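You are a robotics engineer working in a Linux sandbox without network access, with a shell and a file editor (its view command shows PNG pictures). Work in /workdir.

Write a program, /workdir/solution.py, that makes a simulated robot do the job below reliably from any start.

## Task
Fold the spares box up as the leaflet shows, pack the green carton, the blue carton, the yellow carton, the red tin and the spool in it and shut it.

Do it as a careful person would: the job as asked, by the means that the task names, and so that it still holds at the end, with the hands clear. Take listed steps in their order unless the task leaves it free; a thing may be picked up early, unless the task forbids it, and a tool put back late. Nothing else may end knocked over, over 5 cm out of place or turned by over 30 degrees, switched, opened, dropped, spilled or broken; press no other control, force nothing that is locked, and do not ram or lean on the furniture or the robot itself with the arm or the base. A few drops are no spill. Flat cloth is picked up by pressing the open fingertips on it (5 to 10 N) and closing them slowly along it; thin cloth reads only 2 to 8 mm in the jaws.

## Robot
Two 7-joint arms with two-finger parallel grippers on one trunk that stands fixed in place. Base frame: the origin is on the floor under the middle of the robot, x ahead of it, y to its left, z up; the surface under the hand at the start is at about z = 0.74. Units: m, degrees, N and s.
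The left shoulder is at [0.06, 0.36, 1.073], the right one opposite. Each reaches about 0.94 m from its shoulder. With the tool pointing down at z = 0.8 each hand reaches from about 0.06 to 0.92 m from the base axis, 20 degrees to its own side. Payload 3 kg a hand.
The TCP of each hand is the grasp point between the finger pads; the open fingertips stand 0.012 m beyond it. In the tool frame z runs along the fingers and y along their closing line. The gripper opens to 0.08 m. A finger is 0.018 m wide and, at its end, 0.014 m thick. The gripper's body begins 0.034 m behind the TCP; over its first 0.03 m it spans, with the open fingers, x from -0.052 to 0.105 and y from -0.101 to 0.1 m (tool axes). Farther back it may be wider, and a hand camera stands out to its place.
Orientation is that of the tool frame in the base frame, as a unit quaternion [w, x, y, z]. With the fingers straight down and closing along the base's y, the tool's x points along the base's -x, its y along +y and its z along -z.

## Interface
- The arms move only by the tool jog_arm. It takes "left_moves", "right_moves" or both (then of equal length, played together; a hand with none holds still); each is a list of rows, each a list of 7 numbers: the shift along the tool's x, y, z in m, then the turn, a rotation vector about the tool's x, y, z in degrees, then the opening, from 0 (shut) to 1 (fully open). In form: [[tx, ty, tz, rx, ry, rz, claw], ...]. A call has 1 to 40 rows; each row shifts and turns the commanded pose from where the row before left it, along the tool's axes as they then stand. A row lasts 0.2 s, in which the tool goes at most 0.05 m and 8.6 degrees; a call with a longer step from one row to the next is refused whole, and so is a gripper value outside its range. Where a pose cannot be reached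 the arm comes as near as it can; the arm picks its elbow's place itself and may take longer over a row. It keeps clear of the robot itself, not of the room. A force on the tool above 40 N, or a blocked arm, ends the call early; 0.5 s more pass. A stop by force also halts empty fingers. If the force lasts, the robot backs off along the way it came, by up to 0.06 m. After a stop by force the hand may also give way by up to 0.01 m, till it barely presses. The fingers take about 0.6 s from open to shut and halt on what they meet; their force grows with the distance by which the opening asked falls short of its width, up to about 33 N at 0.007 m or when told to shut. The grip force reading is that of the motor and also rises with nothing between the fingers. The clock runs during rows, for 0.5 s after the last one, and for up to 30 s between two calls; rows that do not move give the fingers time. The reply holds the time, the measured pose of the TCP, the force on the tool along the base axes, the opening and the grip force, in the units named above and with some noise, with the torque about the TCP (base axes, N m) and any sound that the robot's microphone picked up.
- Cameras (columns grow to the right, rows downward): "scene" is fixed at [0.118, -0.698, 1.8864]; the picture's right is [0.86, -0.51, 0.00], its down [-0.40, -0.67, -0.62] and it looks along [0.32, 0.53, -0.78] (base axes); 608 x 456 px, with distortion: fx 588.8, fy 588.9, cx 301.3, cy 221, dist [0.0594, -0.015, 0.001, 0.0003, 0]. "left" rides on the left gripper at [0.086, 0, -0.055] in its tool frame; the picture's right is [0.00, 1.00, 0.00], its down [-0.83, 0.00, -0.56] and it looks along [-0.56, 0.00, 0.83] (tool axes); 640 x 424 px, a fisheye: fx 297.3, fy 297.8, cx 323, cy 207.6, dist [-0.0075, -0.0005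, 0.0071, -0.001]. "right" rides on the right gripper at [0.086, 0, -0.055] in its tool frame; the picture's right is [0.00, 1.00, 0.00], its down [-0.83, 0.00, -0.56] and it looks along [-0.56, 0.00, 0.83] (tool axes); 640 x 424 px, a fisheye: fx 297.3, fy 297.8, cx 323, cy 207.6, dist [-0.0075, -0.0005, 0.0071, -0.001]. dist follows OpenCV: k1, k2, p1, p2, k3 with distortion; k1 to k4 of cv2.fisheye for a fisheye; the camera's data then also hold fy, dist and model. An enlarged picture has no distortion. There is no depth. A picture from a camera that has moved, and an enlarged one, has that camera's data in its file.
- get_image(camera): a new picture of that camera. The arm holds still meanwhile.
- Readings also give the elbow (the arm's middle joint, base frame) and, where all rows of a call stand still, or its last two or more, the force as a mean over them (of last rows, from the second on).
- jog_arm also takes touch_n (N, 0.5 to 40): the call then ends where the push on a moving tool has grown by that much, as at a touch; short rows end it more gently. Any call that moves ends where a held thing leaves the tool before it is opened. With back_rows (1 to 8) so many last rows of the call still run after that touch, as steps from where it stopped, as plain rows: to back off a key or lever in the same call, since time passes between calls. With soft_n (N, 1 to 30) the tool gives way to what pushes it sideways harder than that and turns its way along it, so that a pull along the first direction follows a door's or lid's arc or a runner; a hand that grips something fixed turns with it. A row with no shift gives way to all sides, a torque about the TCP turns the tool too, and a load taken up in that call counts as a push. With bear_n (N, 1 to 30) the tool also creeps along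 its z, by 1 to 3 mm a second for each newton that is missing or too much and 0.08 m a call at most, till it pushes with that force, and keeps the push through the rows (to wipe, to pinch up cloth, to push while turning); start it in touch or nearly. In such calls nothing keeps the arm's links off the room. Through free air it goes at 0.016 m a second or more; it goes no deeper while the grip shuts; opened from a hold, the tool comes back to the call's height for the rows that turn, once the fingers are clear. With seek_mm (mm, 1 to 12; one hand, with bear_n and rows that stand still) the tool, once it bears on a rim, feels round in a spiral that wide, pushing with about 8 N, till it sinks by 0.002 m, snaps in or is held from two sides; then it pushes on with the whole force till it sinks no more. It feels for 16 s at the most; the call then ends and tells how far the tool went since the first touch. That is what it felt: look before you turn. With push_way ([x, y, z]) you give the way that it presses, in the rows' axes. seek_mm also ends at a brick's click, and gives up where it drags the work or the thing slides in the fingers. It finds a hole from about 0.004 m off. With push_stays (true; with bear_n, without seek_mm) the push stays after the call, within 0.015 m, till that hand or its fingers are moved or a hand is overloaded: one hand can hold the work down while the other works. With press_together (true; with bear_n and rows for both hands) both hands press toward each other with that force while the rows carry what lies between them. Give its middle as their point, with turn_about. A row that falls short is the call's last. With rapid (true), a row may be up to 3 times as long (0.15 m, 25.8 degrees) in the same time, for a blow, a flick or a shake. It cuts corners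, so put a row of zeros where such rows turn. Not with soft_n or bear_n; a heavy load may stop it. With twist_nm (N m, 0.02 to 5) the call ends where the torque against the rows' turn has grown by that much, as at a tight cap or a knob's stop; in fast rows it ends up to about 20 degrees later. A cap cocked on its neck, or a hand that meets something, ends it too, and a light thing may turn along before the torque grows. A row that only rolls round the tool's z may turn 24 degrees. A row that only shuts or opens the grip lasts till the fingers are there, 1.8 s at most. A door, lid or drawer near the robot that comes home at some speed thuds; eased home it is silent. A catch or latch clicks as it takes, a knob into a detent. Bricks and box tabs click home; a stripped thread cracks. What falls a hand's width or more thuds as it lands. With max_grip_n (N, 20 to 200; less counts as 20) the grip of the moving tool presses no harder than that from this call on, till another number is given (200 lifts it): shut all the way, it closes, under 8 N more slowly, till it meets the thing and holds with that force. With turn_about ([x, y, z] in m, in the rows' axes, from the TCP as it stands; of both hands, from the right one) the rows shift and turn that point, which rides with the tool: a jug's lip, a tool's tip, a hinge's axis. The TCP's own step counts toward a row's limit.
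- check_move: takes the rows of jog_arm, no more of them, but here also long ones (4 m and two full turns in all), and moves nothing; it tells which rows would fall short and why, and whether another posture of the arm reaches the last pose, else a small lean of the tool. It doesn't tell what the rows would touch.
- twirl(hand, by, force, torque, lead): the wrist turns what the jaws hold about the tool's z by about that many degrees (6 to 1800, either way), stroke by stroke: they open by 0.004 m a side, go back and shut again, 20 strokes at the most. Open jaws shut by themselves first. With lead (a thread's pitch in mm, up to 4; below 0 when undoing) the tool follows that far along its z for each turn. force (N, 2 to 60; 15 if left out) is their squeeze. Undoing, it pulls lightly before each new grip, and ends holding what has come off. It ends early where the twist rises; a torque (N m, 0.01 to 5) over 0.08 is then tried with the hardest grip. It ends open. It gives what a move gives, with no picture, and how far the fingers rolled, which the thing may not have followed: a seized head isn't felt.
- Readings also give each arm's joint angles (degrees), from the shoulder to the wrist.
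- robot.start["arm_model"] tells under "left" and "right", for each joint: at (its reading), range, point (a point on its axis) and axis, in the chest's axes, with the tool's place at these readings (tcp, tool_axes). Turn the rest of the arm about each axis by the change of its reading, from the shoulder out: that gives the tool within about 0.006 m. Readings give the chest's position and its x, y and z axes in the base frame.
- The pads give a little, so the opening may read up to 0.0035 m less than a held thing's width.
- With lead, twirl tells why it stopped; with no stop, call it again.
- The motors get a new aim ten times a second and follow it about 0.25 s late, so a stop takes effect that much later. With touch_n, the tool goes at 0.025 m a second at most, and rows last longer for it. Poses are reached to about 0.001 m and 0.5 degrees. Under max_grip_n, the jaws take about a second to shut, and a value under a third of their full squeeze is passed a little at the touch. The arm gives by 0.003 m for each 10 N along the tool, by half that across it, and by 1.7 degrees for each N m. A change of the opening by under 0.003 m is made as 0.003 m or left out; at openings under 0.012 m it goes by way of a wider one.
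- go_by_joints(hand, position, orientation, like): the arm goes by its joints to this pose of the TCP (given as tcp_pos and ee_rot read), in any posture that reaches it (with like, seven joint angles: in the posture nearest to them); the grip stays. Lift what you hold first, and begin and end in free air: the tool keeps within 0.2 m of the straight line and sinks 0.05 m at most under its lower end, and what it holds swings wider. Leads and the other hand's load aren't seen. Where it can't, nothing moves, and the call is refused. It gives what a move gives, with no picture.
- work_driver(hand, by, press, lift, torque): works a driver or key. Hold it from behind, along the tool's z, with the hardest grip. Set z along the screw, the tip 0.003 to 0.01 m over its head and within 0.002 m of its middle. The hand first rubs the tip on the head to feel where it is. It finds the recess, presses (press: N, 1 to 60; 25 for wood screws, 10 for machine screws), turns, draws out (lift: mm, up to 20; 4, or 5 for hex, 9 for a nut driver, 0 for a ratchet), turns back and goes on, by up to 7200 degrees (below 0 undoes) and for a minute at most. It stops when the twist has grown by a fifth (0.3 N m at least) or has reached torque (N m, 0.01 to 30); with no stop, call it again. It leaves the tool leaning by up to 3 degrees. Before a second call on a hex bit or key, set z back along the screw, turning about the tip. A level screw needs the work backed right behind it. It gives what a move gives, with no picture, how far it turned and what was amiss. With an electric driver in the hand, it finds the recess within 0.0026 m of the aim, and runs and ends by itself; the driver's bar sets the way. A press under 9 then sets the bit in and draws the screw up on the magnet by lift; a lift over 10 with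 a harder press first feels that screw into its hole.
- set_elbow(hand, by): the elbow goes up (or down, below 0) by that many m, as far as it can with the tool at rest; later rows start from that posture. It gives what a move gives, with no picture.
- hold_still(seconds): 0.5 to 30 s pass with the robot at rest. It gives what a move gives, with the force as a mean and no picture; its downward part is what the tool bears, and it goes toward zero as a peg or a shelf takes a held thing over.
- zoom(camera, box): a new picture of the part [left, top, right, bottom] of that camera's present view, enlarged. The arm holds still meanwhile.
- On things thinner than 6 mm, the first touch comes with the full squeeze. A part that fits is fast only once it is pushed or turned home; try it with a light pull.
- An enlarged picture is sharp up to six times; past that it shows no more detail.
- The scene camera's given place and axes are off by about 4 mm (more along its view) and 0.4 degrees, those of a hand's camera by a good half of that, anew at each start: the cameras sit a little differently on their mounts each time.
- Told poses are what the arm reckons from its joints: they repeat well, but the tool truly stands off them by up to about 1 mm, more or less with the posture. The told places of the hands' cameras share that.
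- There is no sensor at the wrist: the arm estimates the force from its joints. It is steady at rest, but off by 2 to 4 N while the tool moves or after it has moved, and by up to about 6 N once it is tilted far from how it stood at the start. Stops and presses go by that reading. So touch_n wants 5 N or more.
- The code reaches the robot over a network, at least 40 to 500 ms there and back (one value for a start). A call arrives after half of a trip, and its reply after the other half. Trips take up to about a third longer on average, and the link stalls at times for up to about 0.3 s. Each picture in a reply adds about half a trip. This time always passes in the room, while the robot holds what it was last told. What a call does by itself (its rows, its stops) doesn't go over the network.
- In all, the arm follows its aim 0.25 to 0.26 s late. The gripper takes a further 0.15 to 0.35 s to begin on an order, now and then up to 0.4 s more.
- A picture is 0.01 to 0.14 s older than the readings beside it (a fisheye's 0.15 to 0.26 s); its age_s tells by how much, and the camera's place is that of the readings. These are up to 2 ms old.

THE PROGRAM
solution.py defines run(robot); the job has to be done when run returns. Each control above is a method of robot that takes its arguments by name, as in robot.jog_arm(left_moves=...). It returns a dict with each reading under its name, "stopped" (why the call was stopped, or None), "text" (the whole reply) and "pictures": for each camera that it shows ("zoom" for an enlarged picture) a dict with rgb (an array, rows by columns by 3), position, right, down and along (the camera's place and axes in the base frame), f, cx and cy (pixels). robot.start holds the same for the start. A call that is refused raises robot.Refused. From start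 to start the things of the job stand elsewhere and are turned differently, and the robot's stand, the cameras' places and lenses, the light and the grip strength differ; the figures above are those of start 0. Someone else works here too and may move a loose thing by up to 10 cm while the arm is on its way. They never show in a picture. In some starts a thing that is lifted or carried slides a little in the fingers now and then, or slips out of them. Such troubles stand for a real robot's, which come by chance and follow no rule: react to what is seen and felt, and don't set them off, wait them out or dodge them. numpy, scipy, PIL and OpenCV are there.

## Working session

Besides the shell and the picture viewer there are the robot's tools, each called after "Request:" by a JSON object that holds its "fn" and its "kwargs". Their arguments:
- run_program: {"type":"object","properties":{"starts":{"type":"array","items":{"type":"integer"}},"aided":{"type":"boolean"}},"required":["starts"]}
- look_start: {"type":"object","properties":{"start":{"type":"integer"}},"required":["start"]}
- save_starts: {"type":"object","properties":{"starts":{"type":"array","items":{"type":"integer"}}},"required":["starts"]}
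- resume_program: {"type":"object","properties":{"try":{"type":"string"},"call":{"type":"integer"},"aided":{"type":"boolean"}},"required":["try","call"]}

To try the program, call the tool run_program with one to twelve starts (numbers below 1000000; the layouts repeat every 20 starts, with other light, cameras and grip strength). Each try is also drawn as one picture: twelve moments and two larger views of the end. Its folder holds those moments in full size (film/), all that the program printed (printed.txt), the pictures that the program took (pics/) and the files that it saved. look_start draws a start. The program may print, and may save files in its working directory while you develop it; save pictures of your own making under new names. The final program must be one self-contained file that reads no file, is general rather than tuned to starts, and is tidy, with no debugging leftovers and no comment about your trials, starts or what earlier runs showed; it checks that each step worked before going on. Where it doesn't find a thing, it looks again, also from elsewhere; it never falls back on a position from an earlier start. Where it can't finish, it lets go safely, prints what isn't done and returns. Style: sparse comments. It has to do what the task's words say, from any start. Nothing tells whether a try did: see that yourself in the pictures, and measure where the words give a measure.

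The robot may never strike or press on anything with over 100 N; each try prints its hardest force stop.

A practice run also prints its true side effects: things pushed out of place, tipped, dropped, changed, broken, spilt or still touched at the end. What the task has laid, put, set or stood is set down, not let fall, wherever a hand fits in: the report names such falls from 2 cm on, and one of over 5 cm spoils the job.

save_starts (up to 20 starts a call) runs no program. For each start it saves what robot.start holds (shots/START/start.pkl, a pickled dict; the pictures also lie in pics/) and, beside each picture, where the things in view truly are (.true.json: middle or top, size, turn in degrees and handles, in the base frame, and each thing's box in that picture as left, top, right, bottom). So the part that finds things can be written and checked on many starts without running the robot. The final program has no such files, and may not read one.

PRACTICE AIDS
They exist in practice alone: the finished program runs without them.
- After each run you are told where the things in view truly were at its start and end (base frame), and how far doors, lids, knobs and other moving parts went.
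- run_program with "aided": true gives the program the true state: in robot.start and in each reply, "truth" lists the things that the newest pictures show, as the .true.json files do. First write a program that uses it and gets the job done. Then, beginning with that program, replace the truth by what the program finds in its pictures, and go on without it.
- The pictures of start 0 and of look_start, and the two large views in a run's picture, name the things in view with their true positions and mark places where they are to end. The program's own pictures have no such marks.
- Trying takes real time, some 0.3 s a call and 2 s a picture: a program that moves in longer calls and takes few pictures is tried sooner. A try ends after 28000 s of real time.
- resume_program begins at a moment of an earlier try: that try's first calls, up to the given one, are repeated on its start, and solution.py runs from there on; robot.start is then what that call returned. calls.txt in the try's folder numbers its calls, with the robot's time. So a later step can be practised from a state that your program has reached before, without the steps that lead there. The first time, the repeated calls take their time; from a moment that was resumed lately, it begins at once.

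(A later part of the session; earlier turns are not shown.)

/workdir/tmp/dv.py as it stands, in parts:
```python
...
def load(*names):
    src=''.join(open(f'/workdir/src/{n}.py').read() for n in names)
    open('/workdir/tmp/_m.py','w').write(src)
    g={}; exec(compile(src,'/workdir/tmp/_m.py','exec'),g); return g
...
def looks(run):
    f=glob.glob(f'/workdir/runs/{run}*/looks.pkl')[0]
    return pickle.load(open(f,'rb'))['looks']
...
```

View /workdir/runs/079_start49/film.png

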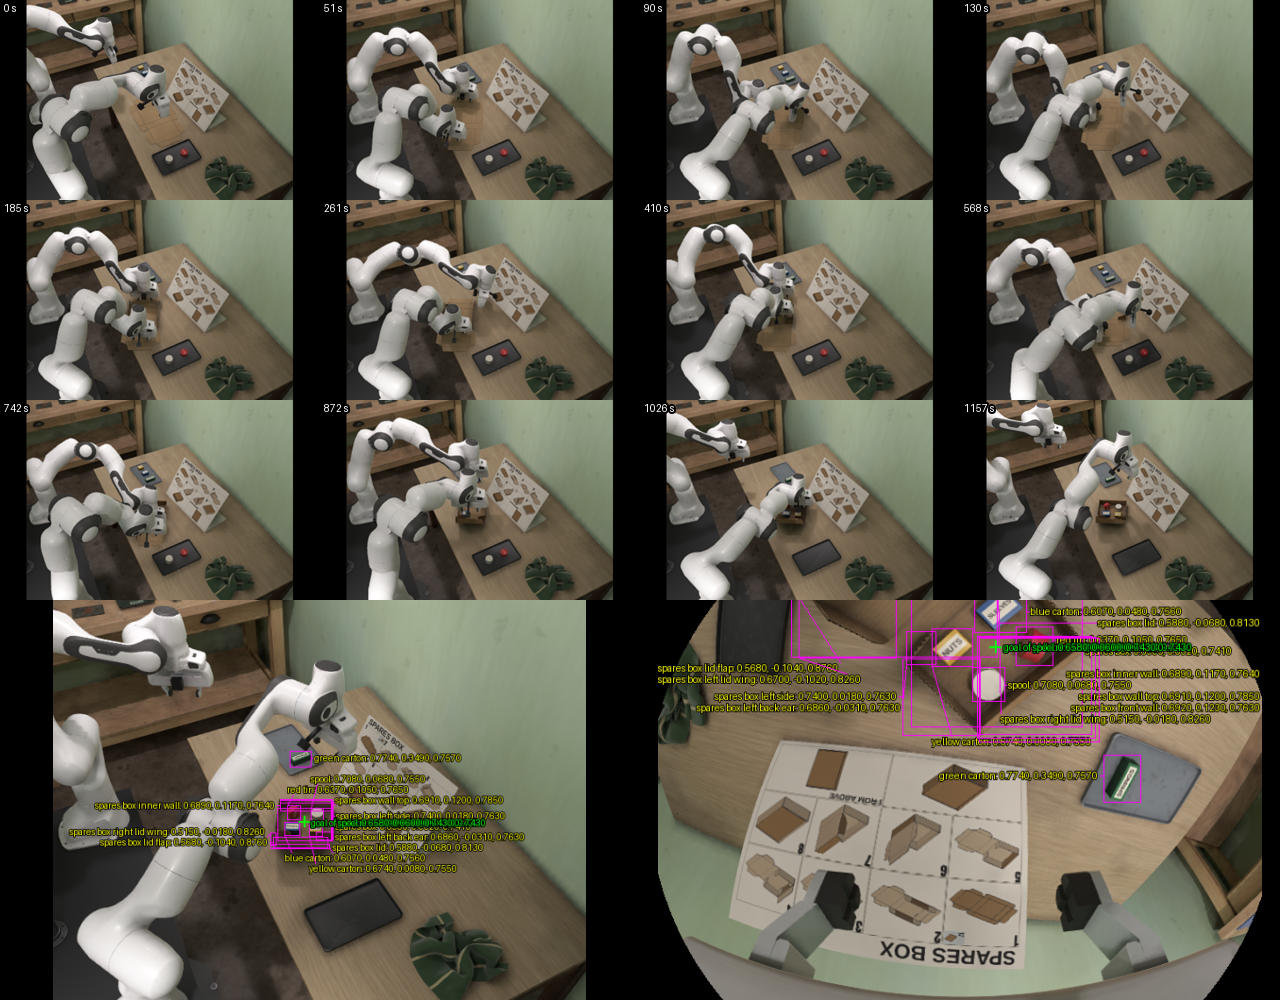

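```bash
cd /workdir; awk '/^33[345] /,/^336 /' runs/080_start48/texts.txt | cut -c1-400 | grep -v "^right\|chest"; python3 -c "
import pickle
S=pickle.load(open('runs/079_start48/looks.pkl','rb'))
print(S['room']['edge']); print({k:(v['place'].round()) for k,v in S['states'].items()})"
```

```text
333 jog_arm {} t: 649.1
left_tcp_pos: [0.3539, -0.0939, 0.7693]
left_ee_rot: [0.126, 0.245, 0.961, -0.031]
left_contact_force: [0.4, -0.5, 1.1]
left_torque: [0.11, 0.07, 0.03]
left_finger_gap: 0.0275
left_grasp_force: 0.1
left_joint angles: [36.9, 32.7, 14.5, 128.1, -65.6, 14.1, 83.0]
left_elbow: [0.2381, 0.201, 1.2961]
left joints allow a turn about the tool's z of: [300.0, -140.0]
334 jog_arm {} t: 652.2
left_tcp_pos: [0.4069, -0.1221, 0.7665]
left_ee_rot: [0.018, 0.246, 0.969, -0.004]
left_contact_force: [-1.6, -1.8, 3.5]
left_torque: [0.08, 0.03, 0.06]
left_finger_gap: 0.0275
left_grasp_force: 0.2
left_joint angles: [23.2, 42.4, 29.7, 114.5, -40.8, 31.6, 53.1]
left_elbow: [0.289, 0.218, 1.258]
left joints allow a turn about the tool's z of: [270.0, -50.0]
335 jog_arm {} t: 654.9
left_tcp_pos: [0.3618, -0.0973, 0.8168]
left_ee_rot: [0.143, 0.242, 0.959, -0.034]
left_contact_force: [1.2, -1.2, 0.2]
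left_torque: [0.07, 0.1, 0.03]
left_finger_gap: 0.0275
left_grasp_force: 0.1
left_joint angles: [35.5, 25.8, 16.7, 131.0, -59.1, 15.7, 77.5]
left_elbow: [0.216, 0.2201, 1.3229]
left joints allow a turn about the tool's z of: [290.0, -130.0]
336 jog_arm {} t: 656.9
(np.float64(324.0), np.float64(0.0))
{20: array([499.,  17., 156.]), 23: array([500.,  16., 156.]), 54: array([502.,  15., 156.]), 86: array([501.,  15., 155.]), 89: array([500.,  16., 155.]), 112: array([500.,  15., 155.]), 132: array([500.,  16., 155.]), 152: array([500.,  16., 155.]), 172: array([499.,  16., 155.]), 201: array([500.,  16., 155.]), 230: array([501.,  16., 155.]), 241: array([501.,  16., 155.]), 251: array([558.,  12., 152.]), 254: array([559.,  11., 152.]), 282: array([559.,  11., 152.]), 296: array([559.,  11., 152.]), 326: array([559.,  10., 152.]), 340: array([559.,  10., 152.]), 343: array([559.,  11., 152.]), 354: array([558.,  11., 152.]), 383: array([560.,  11., 151.]), 386: array([560.,  12., 151.]), 403: array([561.,  11., 152.]), 406: array([561.,  11., 152.]), 419: array([560.,  11., 152.]), 424: array([560.,  11., 152.]), 427: array([560.,  11., 152.]), 440: array([561.,  11., 152.]), 443: array([561.,  11., 152.]), 446: array([561.,  11., 152.]), 459: array([560.,  13., 152.]), 462: array([560.,  13., 152.]), 465: array([560.,  13., 152.]), 478: array([561.,  12., 152.]), 481: array([561.,  12., 152.]), 484: array([561.,  12., 152.]), 497: array([561.,  12., 152.]), 500: array([561.,  12., 152.]), 503: array([561.,  12., 152.]), 506: array([561.,  12., 152.]), 509: array([561.,  12., 152.]), 512: array([561.,  12., 152.]), 515: array([561.,  12., 152.]), 518: array([561.,  13., 152.]), 537: array([564.,  15., 152.]), 556: array([566.,  18., 152.]), 575: array([568.,  19., 152.]),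 594: array([570.,  22., 152.])}
```

```bash
cd /workdir; cat kin.py; python3 -c "
import pickle
S=pickle.load(open('shots/0/start.pkl','rb'))
for j in S['arm_model']['left']['joints'] if isinstance(S['arm_model']['left'],dict) and 'joints' in S['arm_model']['left'] else [S['arm_model']['left']]: print(j)
print(S['text'])"; grep "joint angles" runs/080_start48/texts.txt
```

```text
from lib1 import *
M = pickle.load(open('/workdir/shots/8/start.pkl', 'rb'))['arm_model']
CH = V(0, 0, 1.073)
def fk(h, q):
    m = M[h]; R = np.eye(3); t = np.zeros(3); pts = []; axs = []
    for i in range(7):
        a = np.array(m['axis'][i]); a /= np.linalg.norm(a); p = np.array(m['point'][i])
        pts.append(R @ p + t + CH); axs.append(R @ a)
        r = cv2.Rodrigues(a * np.radians(q[i] - m['at'][i]))[0]
        t = R @ (p - r @ p) + t; R = R @ r
    return R @ np.array(m['tcp']) + t + CH, R @ np.array(m['tool_axes']).T, np.array(pts), np.array(axs)
def ik(h, q, p, R, it=60):
    q = np.array(q, float); rg = np.array(M[h]['range'])
    for _ in range(it):
        P, Q, pts, axs = fk(h, q)
        e = np.r_[p - P, 0.3 * cv2.Rodrigues(R @ Q.T)[0].ravel()]
        if np.linalg.norm(e) < 2e-4: break
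        J = np.vstack([np.cross(axs, P - pts).T, 0.3 * axs.T])
        dq = J.T @ np.linalg.solve(J @ J.T + 1e-4 * np.eye(6), e)
        dq *= min(1, 0.15 / np.abs(dq).max())
        q = np.clip(q + np.degrees(dq), rg[:, 0], rg[:, 1])
    return q, np.linalg.norm(e)
def spheres(h, q):
    P, R, pts, axs = fk(h, q)
    out = []
    def cap(a, b, r, n=5):
        for s in np.linspace(0, 1, n): out.append([*(a + s * (b - a)), r])
    T = lambda x, y, z: P + R @ V(x, y, z) / 1000
    cap(T(0, -80, -55), T(0, 80, -55), 0.023, 9); cap(T(0, -75, -88), T(0, 75, -88), 0.025, 9)
    cap(T(-40, 0, -55), T(-40, 0, -70), 0.018, 2); cap(T(93, 0, -65), T(30, 0, -92), 0.018, 4)
    cap(T(0, 0, -145), T(0, 0, -250), 0.046); cap(T(0, 0, 0), T(0, 0, -20), 0.02, 2)
    cap(T(-30, 30, -135), T(-52, 52, -135), 0.025, 2); cap(T(30, 30, -135), T(52, 52, -135), 0.0, 2)
    w = pts[5]; a6 = axs[5]; a5 = (w - pts[3]); a5 = axs[4] * np.sign(axs[4] @ a5)
    sg = SG[h]
    cap(w - 0.02 * sg * a6, w + 0.07 * sg * a6, 0.052, 4); cap(w, T(0, 0, -207), 0.05, 3)
    cap(w + 0.085 * sg * a6 - 0.05 * a5, w + 0.06 * sg * a6 - 0.2 * a5, 0.03); cap(w - 0.2 * a5, w - 0.36 * a5, 0.06)
    cap(pts[3] - 0.06 * axs[3], pts[3] + 0.06 * axs[3], 0.06, 3); cap(pts[2], pts[0], 0.06, 6)
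    return np.array(out)
SG = {'left': 1, 'right': 1}
def clear(ql, qr):
    a, b = spheres('left', ql), spheres('right', qr)
    d = np.linalg.norm(a[:, None, :3] - b[None, :, :3], axis=-1) - a[:, None, 3] - b[None, :, 3]
    return d.min(), np.unravel_index(d.argmin(), d.shape)
HOME = {h: np.array(M[h]['at']) for h in M}
if __name__ == '__main__':
    ql = [12.6, 46.5, 16.1, 99.4, -1.8, 45.4, -134.0]; qr = [28.6, 29.6, 11.0, 129.5, -14.6, 22.1, 32.0]
    for sl in (1, -1):
        for sr in (1, -1):
            SG.update(left=sl, right=sr); print(sl, sr, clear(ql, qr))
    for h, q in (('left', ql), ('right', qr), ('left', [20.3, 6.9, 30.9, 139.6, -6.3, 34.6, 76.2]), ('right', [1.2, 47.0, 29.3, 110.2, 9.4, 26.0, -96.3])):
        P, R, pts, axs = fk(h, q); print(P.round(4), ik(h, HOME[h], P, R)[0].round(1), q, axs[5].round(2))
def tool(yaw, cam, ld=0, lean=0):
    return Rz(yaw + ld) @ Ry(lean) @ Rz(cam - ld + 180) @ DOWN
def solve(h, p, R):
    best = None
    for d in (0, -120, 120):
        q0 = HOME[h].copy(); q0[6] = np.clip(q0[6] + d - 40, -200, 110)
        q, e = ik(h, q0, p, R)
        if e < 1e-3 and (best is None or abs(q[2]) < abs(best[2])): best = q
    return best
{'at': [5.23, -7.17, 3.9, 133.15, 0.62, 54.04, 8.78], 'range': [[-164.0, 164.0], [-99.0, 99.0], [-164.0, 164.0], [6.0, 174.0], [-164.0, 164.0], [-33.0, 179.0], [-209.0, 119.0]], 'point': [[0.06, 0.36, 0.0], [0.06, 0.36, 0.0], [0.0207, 0.3636, 0.3135], [0.1015, 0.3506, 0.3238], [0.4564, 0.2951, 0.1649], [0.4564, 0.2951, 0.1649], [0.5433, 0.2817, 0.0578]], 'axis': [[0.0, 0.0, -1.0], [0.0912, 0.9958, 0.0], [0.1243, -0.0114, -0.9922], [0.1581, 0.9874, 0.0085], [-0.7997, 0.123, 0.5877], [0.1518, 0.9884, -0.0003], [0.0005, 0.0002, 1.0]], 'slides': [False, False, False, False, False, False, False], 'tcp':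 [0.5433, 0.2817, -0.0422], 'tool_axes': [[-1.0, -0.0007, 0.0005], [-0.0007, 1.0, -0.0002], [-0.0005, -0.0002, -1.0]]}
t: 0.0
left_tcp_pos: [0.5432, 0.2819, 1.0309]
left_ee_rot: [0.0, -0.001, 1.0, 0.0]
left_contact_force: [0.0, 0.0, 0.0]
left_torque: [0.0, 0.0, 0.0]
left_finger_gap: 0.0801
left_grasp_force: 0.1
left_joint angles: [5.2, -7.2, 3.9, 133.1, 0.6, 54.0, 8.8]
left_elbow: [0.101, 0.3511, 1.397]
right_tcp_pos: [0.4779, -0.0818, 0.9964]
right_ee_rot: [-0.001, 0.001, 1.0, 0.0]
right_contact_force: [0.0, 0.0, 0.0]
right_torque: [0.0, 0.0, 0.0]
right_finger_gap: 0.0801
right_grasp_force: 0.0
right_joint angles: [29.1, -2.3, 4.5, 133.1, 0.3, 49.3, 33.5]
right_elbow: [0.118, -0.32, 1.392]
chest position: [0.0001, 0.0, 1.073]
chest axes: [[1.0, 0.0004, 0.0], [-0.0004, 1.0, 0.0], [0.0, 0.0, 1.0]]
left_joint angles: [14.1, 17.7, 43.0, 128.8, -19.2, 39.8, 42.0]
right_joint angles: [-20.5, 26.5, 37.0, 127.6, -2.8, 45.6, -134.1]
left_joint angles: [14.1, 17.7, 43.0, 128.8, -19.2, 39.8, 42.0]
right_joint angles: [-16.2, 36.5, 31.5, 125.7, -8.7, 38.2, -131.9]
left_joint angles: [14.1, 17.7, 43.0, 128.8, -19.2, 39.8, 42.0]
right_joint angles: [-15.9, 37.1, 31.1, 125.5, -9.0, 37.7, -131.7]
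left_joint angles: [14.1, 17.7, 43.0, 128.8, -19.2, 39.8, 41.9]
right_joint angles: [-15.8, 37.2, 31.0, 125.4, -9.1, 37.6, -131.6]
left_joint angles: [14.1, 17.7, 43.0, 128.8, -19.2, 39.8, 42.0]
right_joint angles: [-15.8, 37.2, 31.0, 125.4, -9.2, 37.6, -131.6]
left_joint angles: [36.9, 32.7, 14.5, 128.1, -65.6, 14.1, 83.0]
right_joint angles: [-15.8, 37.2, 31.0, 125.4, -9.2, 37.5, -131.6]
left_joint angles: [23.2, 42.4, 29.7, 114.5, -40.8, 31.6, 53.1]
right_joint angles: [-15.8, 37.2, 31.0, 125.4, -9.2, 37.5, -131.6]
left_joint angles: [35.5, 25.8, 16.7, 131.0, -59.1, 15.7, 77.5]
right_joint angles: [-15.8, 37.2, 31.0, 125.4, -9.2, 37.5, -131.5]
left_joint angles: [35.5, 25.8, 16.7, 130.9, -59.0, 15.7, 77.5]
right_joint angles: [-16.8, 35.5, 32.2, 126.1, -8.3, 38.7, -131.9]
left_joint angles: [35.5, 25.8, 16.7, 130.9, -59.0, 15.7, 77.5]
right_joint angles: [-20.7, 27.8, 37.0, 127.7, -4.0, 44.3, -133.5]
```

```bash
cd /workdir; cat tmp/dv.py; cat > tmp/v20.py <<'EOF'
import sys; sys.path.insert(0,'/workdir/tmp')
from dv import *
import pickle
S=pickle.load(open('/workdir/runs/079_start49/looks.pkl','rb'))
ims=[]
for L in S['looks']:
    if L['tag'][0]=='find' and L['pics']:
        print(L['call'],L['tag'],L['T'].get(L['tag'][1]))
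        ims.append(L['pics'][-1][1]['rgb'])
ims=ims[2:8]
ims=[cv2.resize(i[20:260,160:480],None,fx=1.6,fy=1.6,interpolation=cv2.INTER_CUBIC) for i in ims]
cv2.imwrite('/workdir/tmp/s.png',np.vstack([np.hstack(ims[:3]),np.hstack(ims[3:6])])[...,::-1])
EOF
python3 tmp/v20.py
```

```text
import sys, pickle, glob, os, time
sys.path.insert(0,'/workdir')
def load(*names):
    src=''.join(open(f'/workdir/src/{n}.py').read() for n in names)
    open('/workdir/tmp/_m.py','w').write(src)
    g={}; exec(compile(src,'/workdir/tmp/_m.py','exec'),g); return g
def surveys():
    for f in sorted(glob.glob('/workdir/runs/0[45][09]_start*/data.pkl')):
        D=[d for d in pickle.load(open(f,'rb')) if d['tag']!='z1']
        T={t['name']:t for d in D for t in d['truth']}
        yield f.split('/')[-2][9:], D, T
def looks(run):
    f=glob.glob(f'/workdir/runs/{run}*/looks.pkl')[0]
    return pickle.load(open(f,'rb'))['looks']
def overlay(g,view,frame,folds,scale=1,col=(0,255,0)):
    import cv2, numpy as np
    im=cv2.resize(view.picture['rgb'],None,fx=scale,fy=scale,interpolation=cv2.INTER_CUBIC)
    if frame is None: return im
    fr=g['panel_frames'](folds); eye=frame.local(view.eye)
    for (R,t),(*_,o) in zip(fr.values(),g['PANELS'].values()):
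        for a,b in zip(o,np.roll(o,-1,0)):
            n=max(2,int(np.linalg.norm(b-a)/6)); p=g['lifted'](np.linspace(a,b,n),1.5)@R.T+t
            px=view.project(frame.world(p))[~g['hidden'](p,eye,fr)]
            for q in (px+0.5)*scale-0.5: cv2.circle(im,tuple(int(v) for v in np.round(q)),0 if scale<2 else 1,col,-1)
    return im
def sheet(ims,cols,name):
    import cv2, numpy as np
    ims=list(ims)
    while len(ims)%cols: ims.append(ims[0]*0)
    cv2.imwrite('/workdir/tmp/'+name,np.vstack([np.hstack(ims[i:i+cols]) for i in range(0,len(ims),cols)])[...,::-1])
402 ('find', 'blue carton') {'name': 'blue carton', 'centre': [0.767, 0.429, 0.757], 'size': [0.048, 0.036, 0.026], 'yaw': -175.0, 'tilt': 0, 'foot_top_z': [0.744, 0.77]}
418 ('find', 'blue carton') {'name': 'blue carton', 'centre': [0.607, 0.048, 0.756], 'size': [0.048, 0.036, 0.026], 'yaw': 151.0, 'tilt': 0, 'foot_top_z': [0.743, 0.769]}
421 ('find', 'yellow carton') {'name': 'yellow carton', 'centre': [0.761, 0.504, 0.756], 'size': [0.04, 0.032, 0.024], 'yaw': -175.0, 'tilt': 0, 'foot_top_z': [0.744, 0.768]}
437 ('find', 'yellow carton') {'name': 'yellow carton', 'centre': [0.674, 0.008, 0.755], 'size': [0.04, 0.032, 0.024], 'yaw': 151.0, 'tilt': 0, 'foot_top_z': [0.743, 0.767]}
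440 ('find', 'red tin') {'name': 'red tin', 'centre': [0.688, -0.319, 0.755], 'size': [0.044, 0.044, 0.022], 'yaw': -89.0, 'tilt': 0, 'foot_top_z': [0.744, 0.766]}
458 ('find', 'red tin') {'name': 'red tin', 'centre': [0.764, -0.129, 0.762], 'size': [0.044, 0.044, 0.022], 'yaw': -109.0, 'tilt': 86, 'foot_top_z': [0.734, 0.789]}
474 ('find', 'red tin') {'name': 'red tin', 'centre': [0.637, 0.105, 0.765], 'size': [0.044, 0.044, 0.022], 'yaw': -169.0, 'tilt': 86, 'foot_top_z': [0.737, 0.793]}
477 ('find', 'spool') {'name': 'spool', 'centre': [0.589, -0.321, 0.756], 'size': [0.042, 0.042, 0.024], 'yaw': -89.0, 'tilt': 0, 'foot_top_z': [0.744, 0.768]}Traceback (most recent call last):
  File "/workdir/tmp/v20.py", line 11, in <module>
    ims=[cv2.resize(i[20:260,160:480],None,fx=1.6,fy=1.6,interpolation=cv2.INTER_CUBIC) for i in ims]
         ^^^
NameError: name 'cv2' is not defined
```

View /workdir/tmp/s.png

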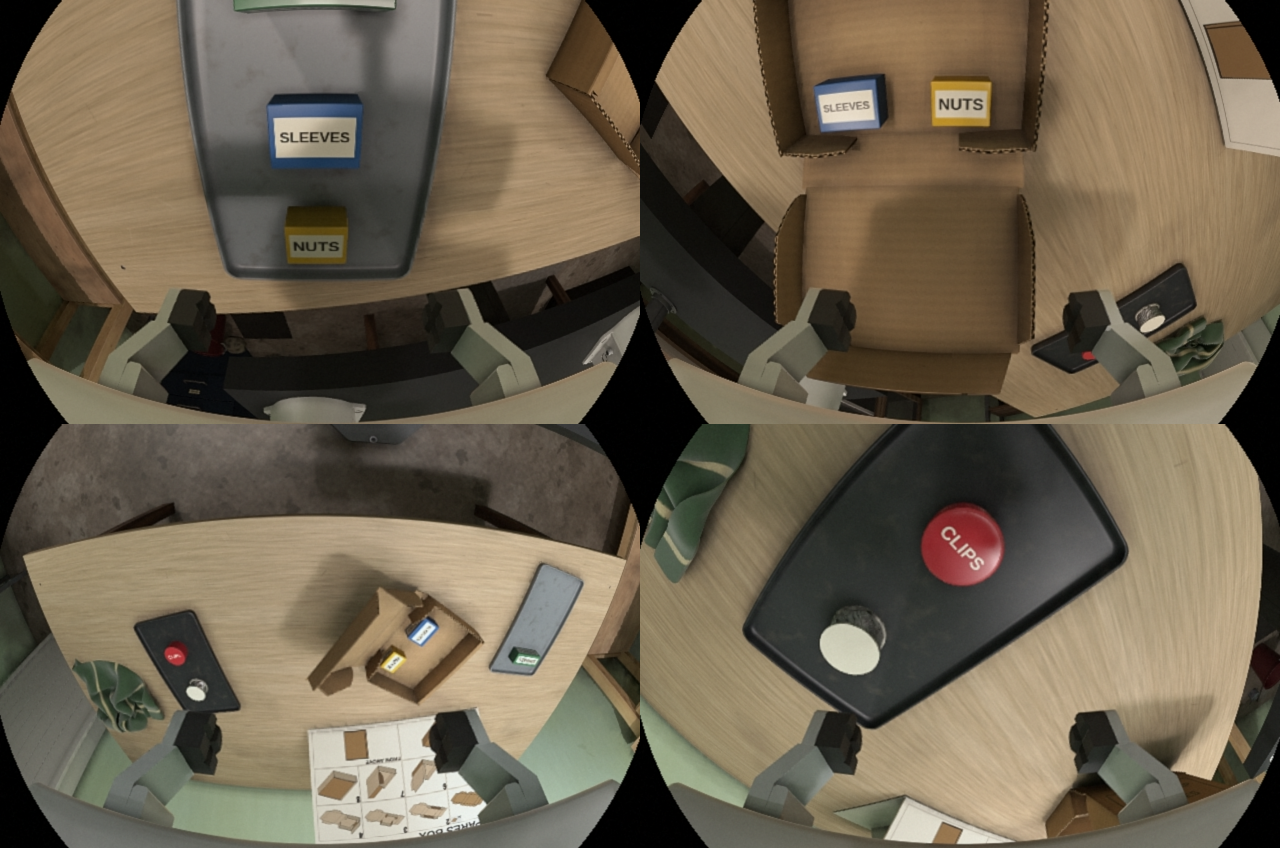

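```bash
cd /workdir; sed -i 's/^import pickle$/import pickle, cv2, numpy as np/; s/print(L.*$/pass/' tmp/v20.py; python3 tmp/v20.py
```

```text
(no output)
```

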